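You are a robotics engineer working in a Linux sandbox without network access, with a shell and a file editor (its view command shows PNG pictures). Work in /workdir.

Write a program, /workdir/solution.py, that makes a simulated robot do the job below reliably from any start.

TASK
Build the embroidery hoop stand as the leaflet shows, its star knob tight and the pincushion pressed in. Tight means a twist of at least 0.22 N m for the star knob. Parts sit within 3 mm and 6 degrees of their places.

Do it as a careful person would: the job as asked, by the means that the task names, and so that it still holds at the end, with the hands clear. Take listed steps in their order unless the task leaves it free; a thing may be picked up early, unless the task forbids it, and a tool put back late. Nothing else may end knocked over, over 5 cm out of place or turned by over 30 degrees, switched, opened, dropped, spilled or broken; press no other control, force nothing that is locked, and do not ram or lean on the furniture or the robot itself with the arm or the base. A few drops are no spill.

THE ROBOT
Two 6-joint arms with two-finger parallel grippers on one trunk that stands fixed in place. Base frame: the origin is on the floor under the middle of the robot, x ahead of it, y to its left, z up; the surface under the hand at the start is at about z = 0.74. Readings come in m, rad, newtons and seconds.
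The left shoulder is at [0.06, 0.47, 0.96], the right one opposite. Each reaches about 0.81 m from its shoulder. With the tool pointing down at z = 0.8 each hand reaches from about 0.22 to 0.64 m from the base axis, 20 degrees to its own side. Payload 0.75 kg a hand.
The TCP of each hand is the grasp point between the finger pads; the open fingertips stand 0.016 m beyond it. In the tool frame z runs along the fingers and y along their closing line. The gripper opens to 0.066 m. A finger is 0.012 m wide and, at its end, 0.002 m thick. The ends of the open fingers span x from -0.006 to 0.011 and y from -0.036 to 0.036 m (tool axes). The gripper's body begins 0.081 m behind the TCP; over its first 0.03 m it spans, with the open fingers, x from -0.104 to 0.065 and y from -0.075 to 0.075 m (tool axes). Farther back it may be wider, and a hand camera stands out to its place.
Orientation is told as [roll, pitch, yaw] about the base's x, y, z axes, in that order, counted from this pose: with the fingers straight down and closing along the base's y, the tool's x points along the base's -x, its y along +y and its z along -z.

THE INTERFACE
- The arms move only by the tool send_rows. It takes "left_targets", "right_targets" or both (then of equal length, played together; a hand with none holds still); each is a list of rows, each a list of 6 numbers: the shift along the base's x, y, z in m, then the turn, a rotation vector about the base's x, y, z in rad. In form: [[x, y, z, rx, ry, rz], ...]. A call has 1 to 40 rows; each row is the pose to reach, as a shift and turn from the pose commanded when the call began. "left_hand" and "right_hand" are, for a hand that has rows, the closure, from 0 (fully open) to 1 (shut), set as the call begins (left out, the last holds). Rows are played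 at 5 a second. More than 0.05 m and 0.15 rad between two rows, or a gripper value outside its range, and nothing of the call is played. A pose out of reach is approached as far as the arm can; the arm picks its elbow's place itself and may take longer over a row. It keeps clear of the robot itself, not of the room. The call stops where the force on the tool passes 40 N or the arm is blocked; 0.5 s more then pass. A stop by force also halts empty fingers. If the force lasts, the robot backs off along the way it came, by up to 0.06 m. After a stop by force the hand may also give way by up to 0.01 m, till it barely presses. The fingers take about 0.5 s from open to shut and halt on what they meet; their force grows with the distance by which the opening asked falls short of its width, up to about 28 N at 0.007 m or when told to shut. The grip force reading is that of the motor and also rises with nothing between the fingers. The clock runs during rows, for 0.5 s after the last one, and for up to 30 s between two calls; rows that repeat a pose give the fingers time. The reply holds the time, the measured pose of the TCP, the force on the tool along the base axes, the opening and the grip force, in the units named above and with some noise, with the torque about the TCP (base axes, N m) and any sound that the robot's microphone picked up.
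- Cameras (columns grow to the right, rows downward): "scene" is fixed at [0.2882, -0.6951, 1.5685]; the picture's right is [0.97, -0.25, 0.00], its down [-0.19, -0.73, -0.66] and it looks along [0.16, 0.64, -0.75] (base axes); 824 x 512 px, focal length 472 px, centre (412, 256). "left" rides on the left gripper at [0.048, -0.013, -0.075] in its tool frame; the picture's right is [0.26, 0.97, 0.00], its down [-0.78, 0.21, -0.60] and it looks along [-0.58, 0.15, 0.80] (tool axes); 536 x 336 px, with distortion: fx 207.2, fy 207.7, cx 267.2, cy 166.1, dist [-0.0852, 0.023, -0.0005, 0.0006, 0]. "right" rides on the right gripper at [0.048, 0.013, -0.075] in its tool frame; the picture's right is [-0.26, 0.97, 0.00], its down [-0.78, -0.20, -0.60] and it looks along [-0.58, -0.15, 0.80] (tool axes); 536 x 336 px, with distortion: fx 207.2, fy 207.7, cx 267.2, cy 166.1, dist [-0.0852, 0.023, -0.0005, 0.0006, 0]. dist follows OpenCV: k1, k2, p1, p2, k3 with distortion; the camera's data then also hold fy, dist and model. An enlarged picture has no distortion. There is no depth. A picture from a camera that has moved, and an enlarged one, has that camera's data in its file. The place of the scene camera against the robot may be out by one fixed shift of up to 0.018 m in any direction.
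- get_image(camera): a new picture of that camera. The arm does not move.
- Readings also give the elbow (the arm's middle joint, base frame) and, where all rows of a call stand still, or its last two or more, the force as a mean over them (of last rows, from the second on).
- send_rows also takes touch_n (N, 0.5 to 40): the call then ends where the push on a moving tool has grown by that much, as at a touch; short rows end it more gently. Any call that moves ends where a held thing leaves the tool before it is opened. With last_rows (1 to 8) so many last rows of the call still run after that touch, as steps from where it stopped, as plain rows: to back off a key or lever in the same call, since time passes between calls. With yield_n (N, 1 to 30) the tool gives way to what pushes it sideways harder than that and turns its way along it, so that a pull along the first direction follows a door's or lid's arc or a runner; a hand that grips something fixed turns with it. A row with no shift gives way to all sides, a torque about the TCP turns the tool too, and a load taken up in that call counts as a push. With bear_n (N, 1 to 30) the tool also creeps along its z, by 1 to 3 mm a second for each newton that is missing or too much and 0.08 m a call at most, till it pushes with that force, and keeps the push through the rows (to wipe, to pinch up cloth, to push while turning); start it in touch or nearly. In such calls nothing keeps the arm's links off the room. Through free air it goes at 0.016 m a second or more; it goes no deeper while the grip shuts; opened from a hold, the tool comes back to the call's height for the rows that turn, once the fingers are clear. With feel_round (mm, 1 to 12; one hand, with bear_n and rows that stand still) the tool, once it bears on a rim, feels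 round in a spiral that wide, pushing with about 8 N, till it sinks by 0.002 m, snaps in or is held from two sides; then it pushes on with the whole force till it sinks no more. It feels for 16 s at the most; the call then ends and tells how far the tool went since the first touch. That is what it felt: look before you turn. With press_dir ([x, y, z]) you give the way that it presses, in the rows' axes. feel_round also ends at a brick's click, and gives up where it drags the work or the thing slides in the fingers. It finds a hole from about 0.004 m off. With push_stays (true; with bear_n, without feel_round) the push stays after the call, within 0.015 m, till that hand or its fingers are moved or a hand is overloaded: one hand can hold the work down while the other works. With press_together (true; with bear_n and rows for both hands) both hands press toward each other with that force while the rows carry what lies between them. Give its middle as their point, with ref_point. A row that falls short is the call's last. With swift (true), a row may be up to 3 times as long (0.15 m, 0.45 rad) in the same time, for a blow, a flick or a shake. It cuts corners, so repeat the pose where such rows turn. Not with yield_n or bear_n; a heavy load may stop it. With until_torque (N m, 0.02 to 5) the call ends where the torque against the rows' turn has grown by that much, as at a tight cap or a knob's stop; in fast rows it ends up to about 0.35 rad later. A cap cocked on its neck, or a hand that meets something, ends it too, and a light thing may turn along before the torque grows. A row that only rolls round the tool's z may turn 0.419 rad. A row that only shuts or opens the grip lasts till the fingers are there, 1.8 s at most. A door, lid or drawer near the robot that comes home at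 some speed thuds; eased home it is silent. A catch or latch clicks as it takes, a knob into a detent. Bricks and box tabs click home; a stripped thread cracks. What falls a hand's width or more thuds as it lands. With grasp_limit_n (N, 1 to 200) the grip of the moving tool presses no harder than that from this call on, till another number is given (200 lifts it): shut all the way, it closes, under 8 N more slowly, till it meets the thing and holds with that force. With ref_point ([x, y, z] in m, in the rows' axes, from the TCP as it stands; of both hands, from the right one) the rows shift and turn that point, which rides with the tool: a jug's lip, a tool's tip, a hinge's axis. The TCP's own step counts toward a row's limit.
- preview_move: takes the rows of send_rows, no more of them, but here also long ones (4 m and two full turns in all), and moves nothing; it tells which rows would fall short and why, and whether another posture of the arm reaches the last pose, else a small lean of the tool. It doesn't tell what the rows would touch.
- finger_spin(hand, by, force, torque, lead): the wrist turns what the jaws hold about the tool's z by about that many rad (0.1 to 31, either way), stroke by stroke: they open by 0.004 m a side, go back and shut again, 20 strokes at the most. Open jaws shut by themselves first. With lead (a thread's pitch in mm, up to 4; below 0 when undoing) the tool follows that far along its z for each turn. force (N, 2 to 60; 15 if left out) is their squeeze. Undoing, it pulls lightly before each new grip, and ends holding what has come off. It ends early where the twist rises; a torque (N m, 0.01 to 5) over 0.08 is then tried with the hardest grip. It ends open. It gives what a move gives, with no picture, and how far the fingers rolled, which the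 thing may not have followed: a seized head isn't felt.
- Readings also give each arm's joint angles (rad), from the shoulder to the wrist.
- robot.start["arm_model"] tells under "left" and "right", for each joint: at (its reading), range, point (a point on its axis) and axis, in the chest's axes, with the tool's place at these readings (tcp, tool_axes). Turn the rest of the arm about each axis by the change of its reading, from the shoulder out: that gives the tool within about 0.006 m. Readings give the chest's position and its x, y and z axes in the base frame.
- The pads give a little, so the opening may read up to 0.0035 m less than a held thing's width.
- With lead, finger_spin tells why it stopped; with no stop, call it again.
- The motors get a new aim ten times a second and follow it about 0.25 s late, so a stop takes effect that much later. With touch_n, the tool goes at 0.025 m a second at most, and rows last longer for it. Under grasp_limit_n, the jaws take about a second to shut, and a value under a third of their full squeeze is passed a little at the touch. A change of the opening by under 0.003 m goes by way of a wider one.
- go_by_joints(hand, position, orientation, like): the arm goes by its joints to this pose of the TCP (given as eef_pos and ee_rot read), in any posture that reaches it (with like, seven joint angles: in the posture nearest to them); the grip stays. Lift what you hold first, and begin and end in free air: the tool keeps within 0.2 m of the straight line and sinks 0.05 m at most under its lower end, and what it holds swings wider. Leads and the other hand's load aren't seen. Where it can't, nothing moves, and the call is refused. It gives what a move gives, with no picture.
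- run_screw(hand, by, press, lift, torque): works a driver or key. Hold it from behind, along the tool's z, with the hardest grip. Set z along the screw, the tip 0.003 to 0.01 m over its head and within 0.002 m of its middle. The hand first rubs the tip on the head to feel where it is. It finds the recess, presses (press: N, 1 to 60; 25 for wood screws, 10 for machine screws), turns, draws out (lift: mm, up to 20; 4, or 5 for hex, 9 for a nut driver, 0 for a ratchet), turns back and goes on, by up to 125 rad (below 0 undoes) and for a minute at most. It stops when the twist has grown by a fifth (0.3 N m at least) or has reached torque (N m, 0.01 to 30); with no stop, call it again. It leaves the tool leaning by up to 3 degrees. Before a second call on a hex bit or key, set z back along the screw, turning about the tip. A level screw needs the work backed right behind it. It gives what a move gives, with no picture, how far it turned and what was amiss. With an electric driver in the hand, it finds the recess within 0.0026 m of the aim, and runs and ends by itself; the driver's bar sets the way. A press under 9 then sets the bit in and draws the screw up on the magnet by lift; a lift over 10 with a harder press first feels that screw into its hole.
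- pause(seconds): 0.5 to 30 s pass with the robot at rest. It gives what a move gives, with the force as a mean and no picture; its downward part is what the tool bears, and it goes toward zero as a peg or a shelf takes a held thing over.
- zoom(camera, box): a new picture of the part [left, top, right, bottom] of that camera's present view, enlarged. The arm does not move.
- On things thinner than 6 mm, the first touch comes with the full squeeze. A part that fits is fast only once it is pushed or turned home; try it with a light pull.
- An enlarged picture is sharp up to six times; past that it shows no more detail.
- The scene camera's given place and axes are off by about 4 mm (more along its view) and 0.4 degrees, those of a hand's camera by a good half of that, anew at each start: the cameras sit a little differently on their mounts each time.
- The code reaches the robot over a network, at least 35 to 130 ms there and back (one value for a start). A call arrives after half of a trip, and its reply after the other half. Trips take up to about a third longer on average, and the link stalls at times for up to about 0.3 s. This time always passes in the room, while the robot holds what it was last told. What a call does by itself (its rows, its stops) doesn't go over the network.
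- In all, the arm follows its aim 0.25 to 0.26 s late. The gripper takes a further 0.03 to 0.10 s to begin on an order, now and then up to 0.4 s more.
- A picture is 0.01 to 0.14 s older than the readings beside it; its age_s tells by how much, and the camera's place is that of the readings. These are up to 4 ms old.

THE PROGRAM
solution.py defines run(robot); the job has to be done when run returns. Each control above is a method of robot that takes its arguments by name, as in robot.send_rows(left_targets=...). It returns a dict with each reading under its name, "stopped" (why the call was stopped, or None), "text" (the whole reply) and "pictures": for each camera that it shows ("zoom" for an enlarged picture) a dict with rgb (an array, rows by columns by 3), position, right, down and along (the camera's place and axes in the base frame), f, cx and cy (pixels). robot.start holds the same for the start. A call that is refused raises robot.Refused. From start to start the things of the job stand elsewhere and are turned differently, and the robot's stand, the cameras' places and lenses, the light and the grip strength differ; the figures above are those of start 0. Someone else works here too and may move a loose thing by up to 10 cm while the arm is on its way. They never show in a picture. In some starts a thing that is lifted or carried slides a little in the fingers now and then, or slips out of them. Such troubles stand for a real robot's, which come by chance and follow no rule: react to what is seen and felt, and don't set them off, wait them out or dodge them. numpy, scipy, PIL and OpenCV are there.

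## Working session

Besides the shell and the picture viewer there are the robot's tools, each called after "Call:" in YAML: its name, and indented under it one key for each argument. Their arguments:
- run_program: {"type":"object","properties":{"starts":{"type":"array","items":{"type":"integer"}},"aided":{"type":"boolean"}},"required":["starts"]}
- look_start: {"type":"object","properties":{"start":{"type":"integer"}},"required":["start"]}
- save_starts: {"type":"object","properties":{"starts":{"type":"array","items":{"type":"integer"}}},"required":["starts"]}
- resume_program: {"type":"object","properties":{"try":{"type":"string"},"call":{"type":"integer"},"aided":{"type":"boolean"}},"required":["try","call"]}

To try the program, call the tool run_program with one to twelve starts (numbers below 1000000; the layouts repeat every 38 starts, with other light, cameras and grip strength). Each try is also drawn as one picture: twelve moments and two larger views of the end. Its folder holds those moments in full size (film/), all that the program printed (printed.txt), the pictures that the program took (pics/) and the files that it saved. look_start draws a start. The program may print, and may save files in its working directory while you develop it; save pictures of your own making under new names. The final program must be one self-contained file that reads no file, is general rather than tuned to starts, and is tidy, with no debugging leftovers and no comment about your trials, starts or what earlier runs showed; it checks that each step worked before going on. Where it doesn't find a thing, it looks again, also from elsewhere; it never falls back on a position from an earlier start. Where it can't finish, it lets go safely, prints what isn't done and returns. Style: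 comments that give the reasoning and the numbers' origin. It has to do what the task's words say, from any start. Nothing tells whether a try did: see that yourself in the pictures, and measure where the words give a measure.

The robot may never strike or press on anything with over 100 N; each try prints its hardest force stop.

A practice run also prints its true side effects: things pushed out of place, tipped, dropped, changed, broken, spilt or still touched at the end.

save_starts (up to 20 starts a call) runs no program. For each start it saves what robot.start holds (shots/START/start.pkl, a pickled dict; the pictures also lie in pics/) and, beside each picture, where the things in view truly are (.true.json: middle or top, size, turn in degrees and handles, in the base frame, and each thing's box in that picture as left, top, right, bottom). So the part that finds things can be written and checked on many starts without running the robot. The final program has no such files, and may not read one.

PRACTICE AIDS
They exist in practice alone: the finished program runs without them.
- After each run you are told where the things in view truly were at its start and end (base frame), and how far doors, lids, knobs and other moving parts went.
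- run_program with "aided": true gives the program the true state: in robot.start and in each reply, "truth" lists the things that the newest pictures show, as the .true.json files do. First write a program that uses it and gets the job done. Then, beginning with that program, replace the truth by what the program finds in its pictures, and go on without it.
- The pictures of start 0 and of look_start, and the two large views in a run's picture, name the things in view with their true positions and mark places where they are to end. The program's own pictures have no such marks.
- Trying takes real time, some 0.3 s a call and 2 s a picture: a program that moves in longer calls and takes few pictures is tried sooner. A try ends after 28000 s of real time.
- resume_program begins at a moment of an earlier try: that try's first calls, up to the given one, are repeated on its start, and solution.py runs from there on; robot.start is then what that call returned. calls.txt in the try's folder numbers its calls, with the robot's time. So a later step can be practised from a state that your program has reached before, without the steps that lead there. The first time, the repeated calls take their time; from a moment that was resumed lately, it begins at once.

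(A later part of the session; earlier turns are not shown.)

```bash
cd /workdir && cat src/k_job.py
```

```text
# ---------------------------------------------------------------- the job

LEGS = ["first leg", "second leg", "third leg", "fourth leg"]
STEPS = ["spool", "pincushion", "pincushion pressed", "column", "dark arm", "pale arm", "washer", "knob",
         "knob tight", "arms square", *LEGS, "inner hoop", "outer hoop", "clamp in place"]  # in the leaflet's order
PATIENCE = 24  # moves and recoveries for one step; clearing the way for the base can take a dozen
PRESS = 20  # N; the pincushion's peg takes about 12
BEARING = 8  # N on the knob, so that its thread catches and the base's feet grip the table
PITCH = 1.25 * MM / (2 * np.pi)  # per rad, of the stud's M8 thread
ASKEW = 1.8 * DEG  # of the cross arms, which puts the legs 2 mm from their places
TIGHT = 0.29  # N m: the 0.22 asked for, and three times the noise in the mean of two readings


class LegTops(Seat):
    """The inner hoop's seat, which goes by how the four legs stand."""

    span = LEG_CIRCLE * MM

    def __init__(self, base, legs):
        super().__init__(base, 0, [10])
        self.legs = legs

    @property
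    def T(self):
        tops = np.array([carry(leg.T, EZ * 92 * MM) for leg in self.legs])
        spokes = (tops - tops.mean(0)) @ [1, 1j, 0]
        return upright(tops.mean(0) - EZ * 10 * MM, np.angle((spokes ** 4).sum()) / 4)


class Builder(Handler):
    """The steps of the leaflet."""

    def __init__(self, robot):
        super().__init__(robot)
        self.done = {}  # the part of each step that has been seen to be done
        self.attempts = collections.Counter()
        self.base = self.berth = self.legs = None
        self.twists = []  # what the wrist has read after each bit of turning the knob

    @property
    def undone(self):
        return [step for step in STEPS if step not in self.done]

    def the(self, name):
        return next(body for body in self.things + self.astray if body.name == name)

    def seat(self, name):
        base, inner = self.base, self.the("inner hoop")
        return {
            "spool": Seat(base, (*PIN, 24), [30]),
            "pincushion": Seat(base, (*SOCKET, 14.7), [9.3], slack=5),
            "column": Seat(base, (*POST, 24), [67, 49]),
            "dark arm": Seat(base, (*POST, 60), [31, 13]),
            "pale arm": Seat(self.the("dark arm"), 0, [24, 14, 7], np.pi / 2),
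            "washer": Seat(base, (*POST, 74), [17.2]),
            "knob": Seat(base, (*POST, 87.8), [4]),  # where its thread meets the stud's
            "knob tight": Seat(base, (*POST, 80)),
            "inner hoop": LegTops(base, self.legs),
            # Its clamp goes to the base's long side by the pincushion. Let go any
            # lower, and the inner fingertip would wedge between the two hoops.
            "outer hoop": Seat(inner, (0, 0, 3), [14], yaw_of(base.T) - yaw_of(inner.T), short=11.5),
        }[name]

    def leg_holes(self):
        return [Seat(self.the(arm), (x, 0, 3), [TENONS["leg"]])
                for arm in ("dark arm", "pale arm") for x in (LEG_CIRCLE, -LEG_CIRCLE)]

    def homes(self, name):
        """A part that slips out over its seat may well drop home."""
        seats = [] if self.base is None or name in SLABS else self.leg_holes() if name == "leg" else [self.seat(name)]
        return super().homes(name) + [seat.T for seat in seats]

    def next_leg(self):
        """The free hole farthest from the hand that brings the legs, so that none stands in its way, and a leg for it."""
        placed = [self.done[step] for step in LEGS if step in self.done]
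        legs = [leg for leg in self.legs if leg not in placed]
        holes = [hole for hole in self.leg_holes() if all(length(self.offset(leg, hole)[:3]) > 20 * MM for leg in placed)]
        for leg, hole in itertools.product(legs, holes):
            if self.seated(leg, hole):
                return leg, hole
        board = self.holes[0][0]
        shoulder = min((hand.shoulder for hand in self.hands), key=lambda at: length(at - board.centre))
        hole = max(holes, key=lambda hole: length(hole.T[:3, 3] - shoulder))
        begun = [leg for leg in legs if leg.parent not in (None, board) or leg in self.strays()]
        return min(begun or legs, key=lambda leg: self.plan(leg, hole).cost), hole

    def fit(self, step):
        """One move of a part towards its seat; the step is done if it is then seen to sit there."""
        part, seat = self.next_leg() if step in LEGS else (self.the(step), self.seat(step))
        self.attempts[step] += 1
        if self.seated(part, seat):  # it has dropped home, or the last look was cut short
            self.look_over(part, seat)
        else:
            self.carry_out(part, self.plan(part, seat, REGRIP_COST * self.attempts[step]), seat)
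        if self.seated(part, seat):
            if part.name != "leg":  # only the legs can lean
                level = upright(seat.T[:3, 3], yaw_of(part.T))
                part.attach(seat.parent, shifted(level, (part.centre - carry(level, part.shape.centre)) * [1, 1, 0]))
            part.attach(seat.parent)
            self.done[step] = part

    def seated(self, part, seat):
        """Pins, posts and rims centre a part to a millimetre once it is down, so height and turn are what count."""
        home = nearest_alike(part, seat.T, part.T)
        shift, turned = part.centre - carry(home, part.shape.centre), twist_between(home, part.T)[3:]
        return (part.parent not in self.hands and length(shift[:2]) < 4.5 * MM and -10 * MM < shift[2] < seat.slack
                and length(turned[:2]) * part.shape.high[0] < 2.5 * MM
                and (abs(turned[2]) < 4.5 * DEG or part.name == "outer hoop"))  # which can be turned where it lies

    def press_in(self, cushion):
        """Press the pincushion down, then pull by 7 mm: if it is fast, the base comes along."""
        move, seat = self.plan_hold(cushion), self.seat("pincushion")
        hand, force = move.hand, min(PRESS + 7 * self.attempts["pincushion pressed"], 34)  # the arm stops at 40 N
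        #D log('== press', force, move.cost, hand.name, 'tilt %.0f' % (tilt_of(move.grip.hold @ pose(DOWN)) / DEG), 'call', self.robot.calls, 't', self.robot.t)
        self.pinch(cushion, move)
        home, resting = hand.T, hand.q
        self.spot(hand, self.joint_points(cushion, seat, 0))
        hand.push(force)
        self.attempts["pincushion pressed"] += 1
        cushion.attach(hand, hand.T @ inverse(home) @ cushion.T)
        try:
            hand.line(shifted(home, 7 * MM * EZ), 3 * MM)
            #D log('     pulled', (hand.T - home)[:3, 3] / MM, hand.reply[hand.name + '_wrist_force'])
            gap = self.watch(cushion, seat, wide=True, play=spread(1.5, 1, 0.7, 2))[2]
        finally:
            #D log('     base', tilt_of(self.base.T) / DEG, (self.base.T[2, 3] - TABLE_Z) / MM)
            cushion.attach(self.base, seat.T)
            self.settle(self.base)
            hand.drive([hand.q, resting])
        self.let_go(hand, cushion)
        if gap < 2 * MM:
            self.done["pincushion pressed"] = cushion

    def stroke(self, hand):
        """Turn the knob as far as the wrist goes, and tell whether it came tight on the way.

        The twist builds up over the last 1.5 rad, and soon after that the fingers ride
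        off the lobes. So read it bit by bit, and more often once it rises.
        """
        start, turned, step = hand.q, 0, 0.15
        while turned < STROKE - start[5] - 0.01:
            step = min(step, STROKE - start[5] - turned)
            hand.twist(start + turned * ROLL, step, BEARING)
            turned += step
            if hand.width < SPINNING.width - 8 * MM:
                raise Trouble("the fingers have slid off the knob")
            self.twists.append(hand.torque())
            # Most of the way the knob turns freely, so the median is the wrist's own friction.
            excess = np.array(self.twists[-2:]) - np.median(self.twists)
            #D log('     twist q6 %.0f' % (hand.q[5] / MM), 'tq %.0f' % (hand.torque() * 100), 'F', hand.reply[hand.name + '_wrist_force'], (hand.T - self.the('knob').T)[:3, 3] / MM, 'w %.1f' % (hand.width / MM), 't', self.robot.t)
            if excess.mean() > TIGHT:
                print(f"The knob withstands {excess.mean():.2f} N m.")
                return True
            step = 0.15 if excess[-1] > 0.06 else 0.55
        return False

    def tighten(self, knob):
        """One stroke on the knob, of the eight that its thread takes. It is tight if the washer is what stops it."""
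        move, seat = self.plan_spin(knob), self.seat("knob tight")
        hand = move.hand
        #D log('== tighten', move.cost, hand.name, 'height %.1f' % (self.offset(knob, seat)[2] / MM), 'call', self.robot.calls, 't', self.robot.t)
        if move.cost == np.inf:
            self.berth = None
            return
        if self.arms_apart(hand, move.pick) < 0.08:  # the camera swings round with the wrist
            self.retire(self.other(hand))
        self.pinch(knob, move)
        gripped, wound = hand.T, hand.q[5]
        tight = self.stroke(hand)
        hand.drive([hand.q])
        turned = hand.q[5] - wound
        knob.attach(self.base, knob.T @ upright(-min(PITCH * turned, self.offset(knob, seat)[2]) * EZ, -turned))
        self.base.local = shifted(self.base.T, (hand.T - gripped)[:3, 3] * [1, 1, 0])  # it creeps with the fingers
        self.let_go(hand, knob)
        if tight:
            self.spot(hand, self.joint_points(knob, seat, 0))
            if self.check(knob, seat, lying(3, 4))[2] < seat.slack:
                self.done["knob tight"] = knob
            knob.attach(self.base, upright((*seat.T[:2, 3], knob.T[2, 3]), yaw_of(knob.T)))

    def square_up(self, arm):
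        """The knob's last turn drags the cross arms round within their play on the post: ease them back by the upper one."""

        def skews():
            return np.angle(np.exp([4j * (yaw_of(part.T) - yaw_of(self.base.T)) for part in (arm.parent, arm)])) / 4

        move = self.plan_hold(arm)
        #D log('== square', skews() / DEG, move.cost, move.hand.name, 'tilt %.0f' % (tilt_of(move.grip.hold @ pose(DOWN)) / DEG), 'call', self.robot.calls, 't', self.robot.t)
        self.attempts["arms square"] += 1
        if np.abs(skews()).max() < ASKEW or move.cost == np.inf or self.attempts["arms square"] > 3:
            self.done["arms square"] = arm  # their play is well within the 6 degrees that are allowed
            return
        hand, axis = move.hand, self.seat("washer").T
        self.pinch(arm, move)
        turned = axis @ upright(0, 1 * DEG - skews()[1]) @ inverse(axis)  # the lower arm trails by a degree or two
        hand.drive([hand.by_wrist(hand.joints_for(turned @ hand.T), TIPS)[0]] * 15)  # they yield slowly
        #D log('     eased', hand.reply[hand.name + '_wrist_force'], hand.torque())
        self.let_go(hand, arm)
        self.spot(hand, self.joint_points(self.the("knob"), self.seat("knob tight"), 0))
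        self.watch(self.the("knob"), self.seat("knob tight"), True, lying(3, 4))

    def turn_clamp(self, hoop):
        """The outer hoop may spin as it drops. Jaws that shut where its clamp belongs bring it back by up to 10 degrees."""
        seat = self.seat("outer hoop")
        for hand in self.hands:
            self.spot(hand, carry(hoop.T, grid([-10, 10], [-96], [3, 12]) * MM))
        skew = self.watch(hoop, seat, True)[5]
        #D log('== clamp %.1f' % (skew / DEG), 'call', self.robot.calls, 't', self.robot.t)
        turned = seat.T @ upright(0, np.clip(-skew, -10 * DEG, 10 * DEG)) @ inverse(seat.T)
        move = self.plan_hold(hoop, turned, CLAMP_GRIPS)
        self.attempts["clamp in place"] += 1
        if abs(skew) < (3.5 if move.cost < 6 and self.attempts["clamp in place"] < 4 else 5.5) * DEG:
            self.done["clamp in place"] = hoop
            return
        if move.cost == np.inf:
            raise Lost("no hand gets at the outer hoop's clamp")
        self.pinch(hoop, move._replace(pick=move.put))
        self.let_go(move.hand, hoop)
        hoop.attach(seat.parent, turned @ hoop.T)

    def drag(self, goal):
        """Slide the base to the goal, by its post or by the highest part on that."""
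        base = self.base
        handle = next((self.done[step] for step in ("pale arm", "dark arm", "column") if step in self.done), base)
        move = self.plan_hold(handle, goal @ inverse(base.T))
        hand = move.hand
        #D log('== drag', move.cost, hand.name, 'tilt %.0f' % (tilt_of(move.grip.hold @ pose(DOWN)) / DEG), 'call', self.robot.calls, 't', self.robot.t)
        if move.cost == np.inf:  # then build on where it stands, as far as that goes
            self.berth = base.points
            return
        self.pinch(handle, move)
        held, lag = inverse(hand.T) @ base.T, np.zeros(3)
        self.subject = base
        for _ in range(4):  # its friction holds the soft arm back by a centimetre
            hand.line(shifted(goal @ inverse(held), lag), 6 * MM)
            base.local = hand.T @ held
            self.settle(base)
            short = (goal - base.T)[:3, 3]
            #D log('   dragged', twist_between(goal, base.T) / spread(1, 1), hand.reply[hand.name + '_wrist_force'])
            if length(short) < 4 * MM:
                break
            lag += 0.7 * short
        self.berth = carry(goal, base.shape.points)
        self.let_go(hand, base)
        self.glance(hand, handle)

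    def strays(self, step=""):
        """The parts that are in a hand or lie loose on the base, but for those of this step."""
        loose = [part for part in self.things if part.parent is None and part.name not in SLABS
                 and (np.abs(carry(inverse(self.base.T), part.centre)) < self.base.shape.high)[:2].all()]
        return [part for part in [hand.held for hand in self.hands if hand.held] + loose if part.name not in step]

    def fetch_base(self, step):
        """One move towards having the base within reach: take a part out of its way, or drag it there."""
        path, crowded = self.plan_slide(self.base, "knob tight" in self.undone)
        if length(path[-1].points - self.base.points).max() < 4 * MM:
            self.berth = self.base.points
            return
        for part in self.strays() + crowded:
            # The leaflet shows these two in one picture, so they may go on at once.
            if part.name in ("spool", "pincushion", step) and self.plan(part, self.seat(part.name), np.inf).cost < 6:
                return self.fit(part.name)
            move = self.plan_aside(part, path)
            if move.cost < np.inf or overturned(part) or self.plan_shove(part).cost < np.inf:
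                return self.carry_out(part, move)
        name = step.removesuffix(" pressed")
        if crowded and name in GRIPS and self.options(self.the(name), self.seat(name)).cost.min() < np.inf:
            return self.work_at(step)  # each part that goes on the stand leaves more room on the table
        self.drag(path[-1].T)
        for part in crowded:  # as a last resort, the base has pushed them along
            self.find_again(part)

    def work_at(self, step):
        if strays := self.strays(step):
            self.carry_out(strays[0], self.plan_aside(strays[0], [self.base]))
        elif step == "pincushion pressed":
            self.press_in(self.the("pincushion"))
        elif step == "knob tight":
            self.tighten(self.the("knob"))
        elif step == "arms square":
            self.square_up(self.the("pale arm"))
        elif step == "clamp in place":
            self.turn_clamp(self.the("outer hoop"))
        else:
            self.fit(step)

    def build(self):
        """Work at the first step that is not done; one whose part has come off the stand is not done any more."""
        self.base = self.subject = self.the("base")
        self.legs = self.all("leg")
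        moves, trouble = collections.Counter(), None
        while self.undone:
            step = self.undone[0]
            moves[step] += 1
            if moves[step] > PATIENCE:
                raise Lost(f"the step '{step}' keeps failing")
            try:
                if trouble:
                    self.recover(trouble)
                elif self.berth is None or length(self.base.points - self.berth).max() > 15 * MM:
                    self.fetch_base(step)
                else:
                    self.work_at(step)
                trouble = None
            except (Trouble, self.robot.Refused) as error:
                #D log('TROUBLE', error, 't', self.robot.t)
                trouble = trouble or error
            self.done = {step: part for step, part in self.done.items() if self.base in part.chain()}

    def stand_down(self):
        """Put down what is still held, and take the hands away."""
        for hand in self.hands:
            with contextlib.suppress(Trouble, Lost, self.robot.Refused):
                if hand.held and hand.holds():
                    self.carry_out(hand.held, self.plan_aside(hand.held, ()))
            with contextlib.suppress(Trouble, self.robot.Refused):
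                hand.held = None
                hand.set_jaws(hand.width + 14 * MM)
                self.retire(hand)


def run(robot):
    builder = Builder(robot)
    try:
        builder.take_stock()
        builder.build()
        print("The stand is built.")
    except Exception as error:  # whatever it is, the hands still have to let go
        print(f"Giving up: {error}. Not done: {', '.join(builder.undone)}.")
    finally:
        builder.stand_down()
```

```bash
cd /workdir && cat src/j_work.py
```

```text
# ---------------------------------------------------------------- handling

class Handler(Planner):
    """Picks things up, sets them down and fits them on, going by what the hands' cameras see."""

    def __init__(self, robot):
        super().__init__(robot)
        self.subject = None  # the thing that a hand last went for

    def offset(self, part, seat):
        """The twist from the seat to where the part is."""
        return twist_between(nearest_alike(part, seat.T, part.T), part.T)

    def find_turn(self, part, views):
        """Only the knob's five lobes and the outer hoop's clamp tell how these are turned: try several ways."""
        before = part.local

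        def share(yaw):
            part.local = before @ upright(0, yaw * DEG)
            return Fit(views, [part], {part: spread(1, 0.3, 2)}, self.blockers, (2.5, 1.2, 0.8)).support(part)[0]

        if part.name == "knob":
            part.local = before @ upright(0, max(range(0, 72, 8), key=share) * DEG)
        elif part.name == "outer hoop" and part.parent not in self.hands:  # if the clamp hardly shows, leave it
            part.local = before @ upright(0, max(range(-16, 17, 4), key=lambda yaw: share(yaw) - abs(yaw) / 1000) * DEG)

    def glance(self, hand, part):
        """Look at a part, and at what carries it, with the hand that is about to take it."""
        root = part.chain()[-1]
        family, before, radius = self.family(root), root.local, root.shape.radius
        points = np.vstack([root.points, part.points])
        view = self.snap(hand.camera, root.centre + (points - root.centre) * (1 + 12 * MM / radius))
        sigma = 3 * MM / radius / DEG
        doubt = spread(2, 0.2, sigma, 0.3) if tilt_of(root.T) < 1 * DEG else spread(2, sigma / 2)
        search([view], family, root, doubt * 1.5, self.blockers)
        if part is not root:
            self.find_turn(part, [view])
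        fit = Fit([view], family, {hand: hand.uncertainty(hand.q), root: doubt}, self.blockers, (2.5, 1.2, 0.6), {root: before})
        #D show(fit, [view], ''); log('   glance', part.name, np.array(fit.support(*family) + fit.support(part)) * [100, 1, 100, 1], 'drift', twist_between(hand.truly(hand.q, hand.errors), hand.T) / spread(1, 1), 'moved', twist_between(before, root.local) / spread(1, 1))
        # Two things that bear each other out need not be as plain as one alone.
        for body, seen in ((root, family), (part, [part])):
            if fit.support(*seen)[0] < body.plain * (1 if part is root else 0.7):
                root.local = before
                raise Moved(body)
        hand.believe()

    def hover(self, hand, part, tool, openings):
        """Bring the fingers to just short of this pose at the part, as far open as there is room for.

        Gives the pose as corrected by a last look.
        """
        self.subject = part
        hold, out = inverse(part.T) @ tool, way_out(tool)
        clear = (part.points @ out).max() - carry(tool, TIPS) @ out + 12 * MM
        self.travel(hand, hand.raised(shifted(tool, out * clear), 15 * MM), **hand.jaws(OPEN))
        self.glance(hand, part)
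        tool = nearest_alike(part, part.T, tool @ inverse(hold)) @ hold
        room = np.array([self.clearance(tool[None], gripper_skin(round(width / MM) + 3), self.standing(part))[0]
                         for width in openings])
        opening = openings[room > min(room.max() - 0.1 * MM, 0)].max()
        hand.line(shifted(tool, out * clear), **hand.jaws(opening))
        hand.line(shifted(tool, out * 5 * MM))
        return tool

    def pinch(self, part, move):
        """Shut the jaws on the part. Gives the tool pose that was aimed at."""
        hand = move.hand
        tool = self.hover(hand, part, move.pick, move.grip.opening + np.array([0, 4, 8, 12]) * MM)
        beyond, slack = 0, min(1.2 * MM + 0.05 * np.ptp(part.points[:, 2]), 4 * MM)
        for _ in range(3):
            hand.approach(tool, TIPS, beyond)
            miss = twist_between(tool, hand.T)
            #D log('   at grip', miss / spread(1, 1), 'open %.0f' % (hand.width / MM))
            if length(miss[:2]) < 2 * MM and abs(miss[2]) < slack:
                break
            beyond = np.clip(beyond + 0.5 * miss[2], 0, 3 * MM)
        self.shut(part, move, tool)
        return tool

    def shut(self, part, move, tool):
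        hand = move.hand
        self.fumbles.append(tool)
        if length((hand.T - tool)[:3, 3]) > 5 * MM:
            raise Trouble(f"the fingers do not get round the {part.name}")
        hand.set_jaws(0)
        #D log('   gripped %.1f of %.1f' % (hand.width / MM, move.grip.width / MM), twist_between(tool, hand.T) / spread(1, 1), 't', hand.reply['time_s'])
        if not 0.9 * move.grip.width - 3.5 * MM < hand.width < move.grip.widest + 3 * MM:  # the pads give
            raise Trouble(f"the jaws shut to {hand.width / MM:.0f} mm on the {part.name}")
        self.fumbles.pop()

    def draw_out(self, hand):
        """What has rolled under the cross arms has to come out sideways before it is lifted."""
        part, others = hand.held, self.standing()
        roof = [body for body in others if body.name.endswith("arm") and body.parent and body.T[2, 3] > part.centre[2]]
        for shift in sorted(grid(*[np.arange(-80, 81, 10) * MM] * 2, [4 * MM]), key=length):
            sideways, up = np.linspace(4 * MM * EZ, shift, 5)[1:], shift + np.arange(0, 60, 8)[:, None] * MM * EZ
            if all(gaps(part.shape, shifted(part.T, up), body).min() > MM for body in roof):
                if not shift[:2].any():
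                    return
                if self.clearance(shifted(hand.T, sideways), self.skin(hand), others).min() > -2 * MM \
                        and hand.strain(shifted(hand.T, sideways)).max() < np.inf:
                    return hand.follow(shifted(hand.T, sideways))

    def pick(self, part, move):
        self.hold(part, move, self.pinch(part, move))
        self.draw_out(move.hand)
        move.hand.rise(25 * MM, 6 * MM)

    def hold(self, part, move, tool):
        """Let the part ride in the hand that has shut on it at about this tool pose."""
        hand, meant = move.hand, inverse(tool) @ part.T
        hand.held, hand.grip = part, move.grip
        part.attach(hand)
        part.local = shifted(part.local, (meant - part.local)[1, 3] * EY)  # the jaws centre it

    def face(self, taker, part):
        """Find a hand against the part in the other one. Against the black gripper that can fail: then the joints must do."""
        before, giver = taker.local, part.parent
        views = [self.snap(hand.camera, part.centre + 1.8 * (part.points - part.centre)) for hand in (giver, taker)]
        self.single_out(part, views[:1])
        seen, doubt = [part] + giver.tips + taker.tips, 1.5 * taker.uncertainty(taker.q)
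        search(views, seen, taker, doubt, self.blockers, (6, 3, 3, 1.5, 0.8))
        fit = Fit(views, seen, {taker: doubt, part: spread(1.5, 2)}, self.blockers, (2.5, 1.2, 0.6))
        #D show(fit, views, ''); log('   face', fit.support(*seen, view=views[1]), fit.support(part), twist_between(before, taker.T) / spread(1, 1), doubt / spread(1, 1))
        if fit.support(*seen, view=views[1])[0] < 0.35:
            taker.local = before
        taker.believe()

    def hand_over(self, part, giving, taking):
        """Lift a part, and pass it from hand to hand."""
        giver, taker = giving.hand, taking.hand
        #D log('== hand over', part.name, giver.name, giving.cost, 'call', self.robot.calls, 't', self.robot.t)
        if giver.held is None:
            self.pick(part, giving)
        meant = giving.put @ part.local
        self.retire(taker)
        self.fly(giver, self.route(giver, giving.put))
        self.fly(taker, self.route(taker, taking.pick @ BACK_OFF), **taker.jaws(OPEN))
        self.face(taker, part)
        tool = nearest_alike(part, part.T, meant) @ inverse(meant) @ taking.pick
        taker.line(tool, 6 * MM)
        #D log('   at grip', twist_between(tool, taker.T) / spread(1, 1))
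        self.shut(part, taking, tool)
        self.hold(part, taking, tool)
        giver.held = None
        giver.set_jaws(OPEN)
        giver.line(giver.T @ BACK_OFF)
        self.retire(giver)

    def let_go(self, hand, part):
        hand.set_jaws(hand.width + 14 * MM)
        top = max(body.points[:, 2].max() for body in self.family(part))
        hand.rise(top - carry(hand.T, TIPS)[2] + 15 * MM)

    def release(self, hand, onto=None):
        part, hand.held = hand.held, None
        part.attach(onto)
        self.let_go(hand, part)

    def spot(self, hand, points):
        """Bring the other hand's camera to where it sees the points from the side."""
        spotter, middle = self.other(hand), points.mean(0)
        towards = np.arctan2(*(middle - spotter.shoulder)[1::-1])
        tools = [spotter.viewing(middle, towards + aside * DEG, tilt * DEG, distance)
                 for aside in range(-60, 61, 20) for tilt in (23, 38, 51) for distance in (0.2, 0.26, 0.32, 0.42)]
        sight = carry(inverse(spotter.T), middle) - spotter.camera.local[:3, 3]
        if sight @ SIGHT > max(0.9 * length(sight), 0.17):  # it may stay where it is
            tools.append(spotter.T)
        tools = np.array(tools)
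        eyes = (tools @ spotter.camera.local)[:, :3, 3]
        ways = unit(eyes - middle)
        cost = spotter.strain(tools) + 3 * length(eyes - middle) + ways[:, 2] \
            + (ways @ unit(hand.camera.T[:3, 3] - middle)) ** 2 + 0.3 * (length(eyes - spotter.camera.T[:3, 3]) > MM)
        cost[self.clearance(tools, gripper_skin(66), self.standing()) < 15 * MM] = np.inf
        best, least = None, np.inf
        for i in np.argsort(cost):
            if cost[i] < least and min(self.arms_apart(spotter, tools[i], shifted(hand.T, -drop * EZ)) for drop in (0, 0.07)) > 20 * MM:
                hidden = hidden_from(eyes[i], points, self.standing() + hand.pieces).mean()
                if cost[i] + 2 * hidden < least:
                    best, least = tools[i], cost[i] + 2 * hidden
        #D log('   spot %.2f' % least, best is not None and (best @ spotter.camera.local)[:3, 3] - middle)
        if best is None:
            raise Trouble("there is no place to watch from")
        if length(twist_between(best, spotter.T)) > 1e-6:
            if self.leeway(spotter, self.route(spotter, best)) < -10 * MM:
                self.retire(spotter)
            self.fly(spotter, self.route(spotter, best), **spotter.jaws(OPEN))

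    def joint_points(self, part, seat, height):
        """Points round the lower end of the part, this high over its seat, and round what it is about to meet."""
        points = carry(seat.T, part.shape.points[part.shape.points[:, 2] < 25 * MM][::3]) + height * EZ
        return np.vstack([points + 10 * MM * EZ, points - 20 * MM * EZ])

    def single_out(self, part, views):
        """Search ever more widely for a part, until it is plainly seen."""
        self.find_turn(part, views)
        before, best = part.local, (-1, None)
        for size in (2, 5, 10):
            sigma = spread(size, size * MM / min(part.shape.radius, 0.04) / DEG)
            if size > 2 and part.parent in self.hands:
                sigma *= [1, 0.2, 1, 0.2, 1, 0.2]  # between the pads it can only slide and swing
            part.local = before
            search(views, [part], part, sigma, self.blockers, (3, 3, 2, 1.5, 0.8, 0.5)[2 * (size == 2):])
            share = Fit(views, [part], {part: spread(1.5, 3)}, self.blockers, (1.5, 0.8)).support(part)[0]
            if share > best[0] + 0.05:
                best = share, part.local
            if share > part.plain:
                break
        part.local = best[1]

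    def watch(self, part, seat, wide=False, play=lying(1.5, 0.7)):
        """Find the part against what carries its seat, with both hands' cameras; play is how that may have shifted.

        A wide look also makes sure that all that is built so far is still in place.
        """
        ground = seat.chain()[-1]
        built = [body for body in self.family(ground) if body is not part]
        before = {body: body.local for body in (ground, part, *self.hands)}
        points = np.vstack([ground.points, part.points]) if wide else self.joint_points(part, seat, self.offset(part, seat)[2])
        points = np.vstack([points, points.mean(0) + grid(*[(-30 * MM, 30 * MM)] * 3)])
        views = [self.snap(hand.camera, points) for hand in self.hands]
        free = {hand: hand.uncertainty(hand.q) if wide else spread(0.8, 0.15) for hand in self.hands} | {ground: play}
        search(views, built, ground, play * (2.5 if wide else 1.5), self.blockers)
        for hand, view in zip(self.hands, views) if wide else ():
            search([view], built, hand, free[hand], self.blockers, (2, 1.5, 0.8))
        fit = Fit(views, built, free, self.blockers, (2.5, 1.2, 0.6), before)
        if max(fit.support(*built)[0], wide * fit.support(ground)[0]) < 0.75 * ground.plain:
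            #D show(fit, views, ''); log('   ground lost', wide, fit.support(*built))
            for body, local in before.items():
                body.local = local
            if wide:
                raise Moved(ground)
            return self.watch(part, seat, True, 2 * play)
        self.single_out(part, views)
        free |= {body: spread(0.4, 0.7, 1.5, 0.15) for body in built[1:]} | {part: spread(1.5, 2)}
        fit = Fit(views, built + [part], free, self.blockers, (2, 1.2, 0.8, 0.5), before | {b: b.home for b in built[1:]})
        #D show(fit, views, ''); log('   watch', 'WIDE' * wide, 'off', self.offset(part, seat) / spread(1, 1), 'sup', np.array([fit.support(*b, view=v)[0] for b in ([part], built) for v in views]), 'slid %.1f' % (length(twist_between(before[ground], ground.local)[:3]) / MM), *['LOW %s %d/%d' % (b.name, 100 * fit.support(b)[0], fit.support(b)[1]) for b in built if fit.support(b)[0] < .5 and fit.support(b)[1] > 12], 'drift', *[twist_between(h.truly(h.q, h.errors), h.T)[:3] / MM for h in self.hands])
        for hand in self.hands:
            hand.believe()
        if fit.support(part)[0] < part.plain * (0.45 if part.parent in self.hands else 0.65):  # black fingers hide edges
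            part.local = before[part]
            raise Moved(part)
        for body in built[1:] if wide and ground.name == "base" else ():
            share, visible = fit.support(body)
            if (0.55 * body.plain - share) * visible > 5:
                raise Moved(body)
        return self.offset(part, seat)

    def over(self, hand, seat, height):
        """The tool pose that holds the part this high straight above its seat."""
        return shifted(nearest_alike(hand.held, seat.T, hand.held.T), height * EZ) @ inverse(hand.held.local)

    def sink(self, hand, seat, height):
        """Let the part down along what guides it, in steps, as each millimetre past a jam adds a newton."""
        part, jams = hand.held, 0
        while jams < 2 and (above := self.offset(part, seat)[2] - height) > 2.5 * MM:
            goal = shifted(hand.T, -above / np.ceil(above / (11 * MM)) * EZ)
            hand.line(goal, 6 * MM)
            #D self.tell('sink %.1f' % (height / MM), hand, seat)
            if (hand.T - goal)[2, 3] > 2.5 * MM:
                hand.wriggle(hand.by_wrist(hand.joints_for(goal), TIPS)[0], TIPS, 3 * MM)
                #D self.tell('sink wriggle', hand, seat)
                jams += 1

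    def next_gate(self, part, seat):
        """The highest gate that the part has not passed, if any."""
        offset = self.offset(part, seat)
        return next((gate for gate in seat.gates if offset[2] + seat.span * length(offset[3:5]) > gate - 2.2 * MM), None)

    def pass_gate(self, hand, seat, gate, feeling):
        """Try to get the held part past a tip or into a rim: aim and push; if it rests on the edge, rub it about."""
        part, mouth, height = hand.held, hand.held.local[:3, 3], gate - 0.5 * MM
        self.sink(hand, seat, gate + 5 * MM)
        pressing = hand.approach(self.over(hand, seat, height), mouth, beyond=min(height, 5 * MM))
        #D self.tell('peck %.1f' % (gate / MM), hand, seat)
        if self.next_gate(part, seat) == gate:
            hand.wriggle(pressing, mouth, 3 * MM)
            #D self.tell('wriggle', hand, seat)
        if self.next_gate(part, seat) == gate and feeling and part.name not in FOLDS:  # its 8 N would swing those
            hand.feel_round()
            #D self.tell('felt', hand, seat); log(told(hand.reply))
        if length(self.watch(part, seat)[3:5]) > 2.5 * DEG and self.next_gate(part, seat) == gate:
            hand.rise(8 * MM, 4 * MM)  # pressed askew, it springs back part of the way
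            self.watch(part, seat)

    def bring(self, part, move):
        """Bring the held part to just above its first gate, in sight of both hands."""
        hand, seat = move.hand, move.seat
        # The first look is from above the post, as someone may have moved the base meanwhile.
        self.travel(hand, hand.raised(move.put, max(seat.headroom, TABLE_Z + 0.1 - seat.T[2, 3] - seat.short) + 4 * MM))
        self.spot(hand, self.joint_points(part, seat, seat.gates[0]))
        height = self.watch(part, seat, wide=True)[2]
        if length(self.offset(part, seat)[:2]) > 8 * MM:
            hand.line(self.over(hand, seat, max(height, seat.gates[0] + 10 * MM)))
        hand.line(self.over(hand, seat, seat.gates[0] + 5 * MM))
        #D self.tell('hover', hand, seat)
        self.watch(part, seat)

    def insert(self, hand, seat):
        part, tries = hand.held, collections.Counter()
        while tries[None] < 3 and max(tries.values(), default=0) < 7:
            gate = self.next_gate(part, seat)
            tries[gate] += 1
            if gate:
                self.pass_gate(hand, seat, gate, tries[gate] % 2 == 0)
                continue
            self.sink(hand, seat, 0)
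            # Once it is well past its last gate, it drops home when let go.
            if self.offset(part, seat)[2] < 2.5 * MM or self.watch(part, seat)[2] < seat.gates[-1] - 4 * MM:
                return
        raise Trouble(f"the {part.name} does not go on")

    def offer(self, hand, seat):
        """Hold the outer hoop where it will drop home: the inner one's chamfer takes it from 2.3 mm off."""
        part = hand.held
        for _ in range(7):
            height = seat.short + (hand.grip.hold - inverse(part.local))[2, 3]  # more if gripped deeper
            hand.approach(self.over(hand, seat, height), part.local[:3, 3], lift=7 * MM)
            #D self.tell('peck %.1f' % (height / MM), hand, seat)
            offset = self.watch(part, seat)
            if offset[2] < seat.gates[0] + (MM if length(offset[:2]) < 1.7 * MM else -2.2 * MM):
                return
        raise Trouble(f"the {part.name} does not go on")

    def set_down(self, part, move):
        hand = move.hand
        self.travel(hand, hand.raised(move.put, 25 * MM))
        hand.line(self.over(hand, move.seat, -2 * MM), 6 * MM)
        #D self.tell('down', hand, move.seat)
        self.release(hand)
        rest = nearest_alike(part, move.seat.T, part.T)
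        part.local = shifted(rest, (part.T - rest)[:3, 3] * [1, 1, 0])

    def shove(self, part, move):
        """Set the fingertips down in or on the part, and draw it along."""
        hand, opening, shift = move.hand, move.grip.opening, (move.put - move.pick)[:3, 3]
        #D log('== shove', part.name, hand.name, shift / MM, 'tilt %.0f' % (tilt_of(move.pick @ pose(DOWN)) / DEG), 'call', self.robot.calls, 't', self.robot.t)
        tool = self.hover(hand, part, move.pick, np.array([opening]))
        pressing = hand.approach(tool, TIPS, lift=7 * MM)
        #D log('   in slot', twist_between(tool, hand.T) / spread(1, 1))
        if (hand.T - tool)[2, 3] > 3 * MM and not opening:
            hand.wriggle(pressing, TIPS, 4 * MM)
        hand.line(shifted(tool, shift + 4 * MM * unit(shift * [1, 1, 0])), 3 * MM)  # the tips have 4 mm of play
        #D log('   shoved', twist_between(tool, hand.T) / spread(1, 1))
        hand.rise(0.04)
        part.local = shifted(part.T, shift)
        self.find_again(part)

    def rescue(self, part, seat):
        """Get a part that has fallen badly to where it can be taken properly."""
        kits = [[part.parent.grip]] if part.parent in self.hands else (rough_grips(part.name, skew) for skew in (0, 25, 45))
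        for move in (self.plan_rescue(part, seat, kit) for kit in kits if kit):
            #D log('== rescue', part.name, move.cost, move.grip and move.grip.widest / MM)
            if move.cost < np.inf:
                self.carry_out(part, move)
                return self.find_again(part)
        move = self.plan_roll(part) if part.name in ROLLERS and tilt_of(part.T) > 55 * DEG else NO_CARRY
        if move.cost == np.inf:
            raise Lost(f"no hand gets the {part.name} to its place")
        self.shove(part, move)

    def carry_out(self, part, move, goal=None):
        """Make the move, or if it is too awkward, another one that brings the part nearer to the goal."""
        #D move.hand and log('== carry', part.name, 'cost %.1f' % move.cost, move.hand.name, 'tilt %.0f' % (tilt_of(move.grip.hold @ pose(DOWN)) / DEG), 'from', part.T[:3, 3], 'to', move.seat.T[:3, 3], 'gates' * len(move.seat.gates[:1]), 'call', self.robot.calls, 't', self.robot.t)
        hand, seat = move.hand, move.seat
        if move.cost > 8 and (shoving := self.plan_shove(part)).cost < np.inf:
            return self.shove(part, shoving)
        if move.cost > 20 and (carries := self.plan_handover(part, goal))[0].cost + 10 < move.cost:
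            return self.hand_over(part, *carries)
        if move.cost == np.inf:
            return self.rescue(part, goal)
        if hand.held is None:
            self.pick(part, move)
        if seat.parent is None:
            return self.set_down(part, move)
        self.bring(part, move)
        try:
            (self.offer if seat.short else self.insert)(hand, seat)
        except Trouble:
            if hand.holds():  # else it may well have dropped home
                raise
        self.release(hand, seat.parent)
        self.check(part, seat)

    def check(self, part, seat, play=lying(1.5, 0.7)):
        """Look whether a part has gone home or hangs where it was let go; failing both, look from elsewhere."""
        home = nearest_alike(part, seat.T, part.T)
        for guess in (home, part.T):
            part.attach(seat.parent, guess)
            with contextlib.suppress(Trouble):
                return self.watch(part, seat, True, play)
        part.attach(seat.parent, home)
        return self.look_over(part, seat, 2 * play)

    def look_over(self, part, seat, play=lying(3, 1.4)):
        """Stand back with both hands, and look at a part on its seat and at all that is built."""
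        part.attach(seat.parent)
        for hand in self.hands:
            self.spot(hand, self.joint_points(part, seat, 0))
        return self.watch(part, seat, True, play)

    def recover(self, trouble):
        """Get the hands clear, and look for whatever is no longer known to be where it was."""
        for hand in self.hands:
            if hand.held and not hand.holds():
                hand.held.attach(None)
                hand.held = None
            if hand.held is None:
                hand.set_jaws(hand.width + 14 * MM)
            hand.anchor()
            if hand.T[2, 2] > -0.55 and hand.held is None:  # fingers that lie this flat have to draw back first
                hand.line(hand.T @ BACK_OFF)
                self.retire(hand)
            elif hand.T[2, 3] < TABLE_Z + 0.21:  # else it is above the finished stand already
                hand.rise(0.05)
        lost = trouble.body if isinstance(trouble, Moved) else self.subject.chain()[-1]
        if lost.chain()[-1] not in self.hands:
            self.find_again(lost)
        for hand in self.hands:
            if hand.held and lost.name != "base":  # it needs a fresh grip, or has to wait
                self.carry_out(hand.held, self.plan_aside(hand.held, self.all("base")))
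```

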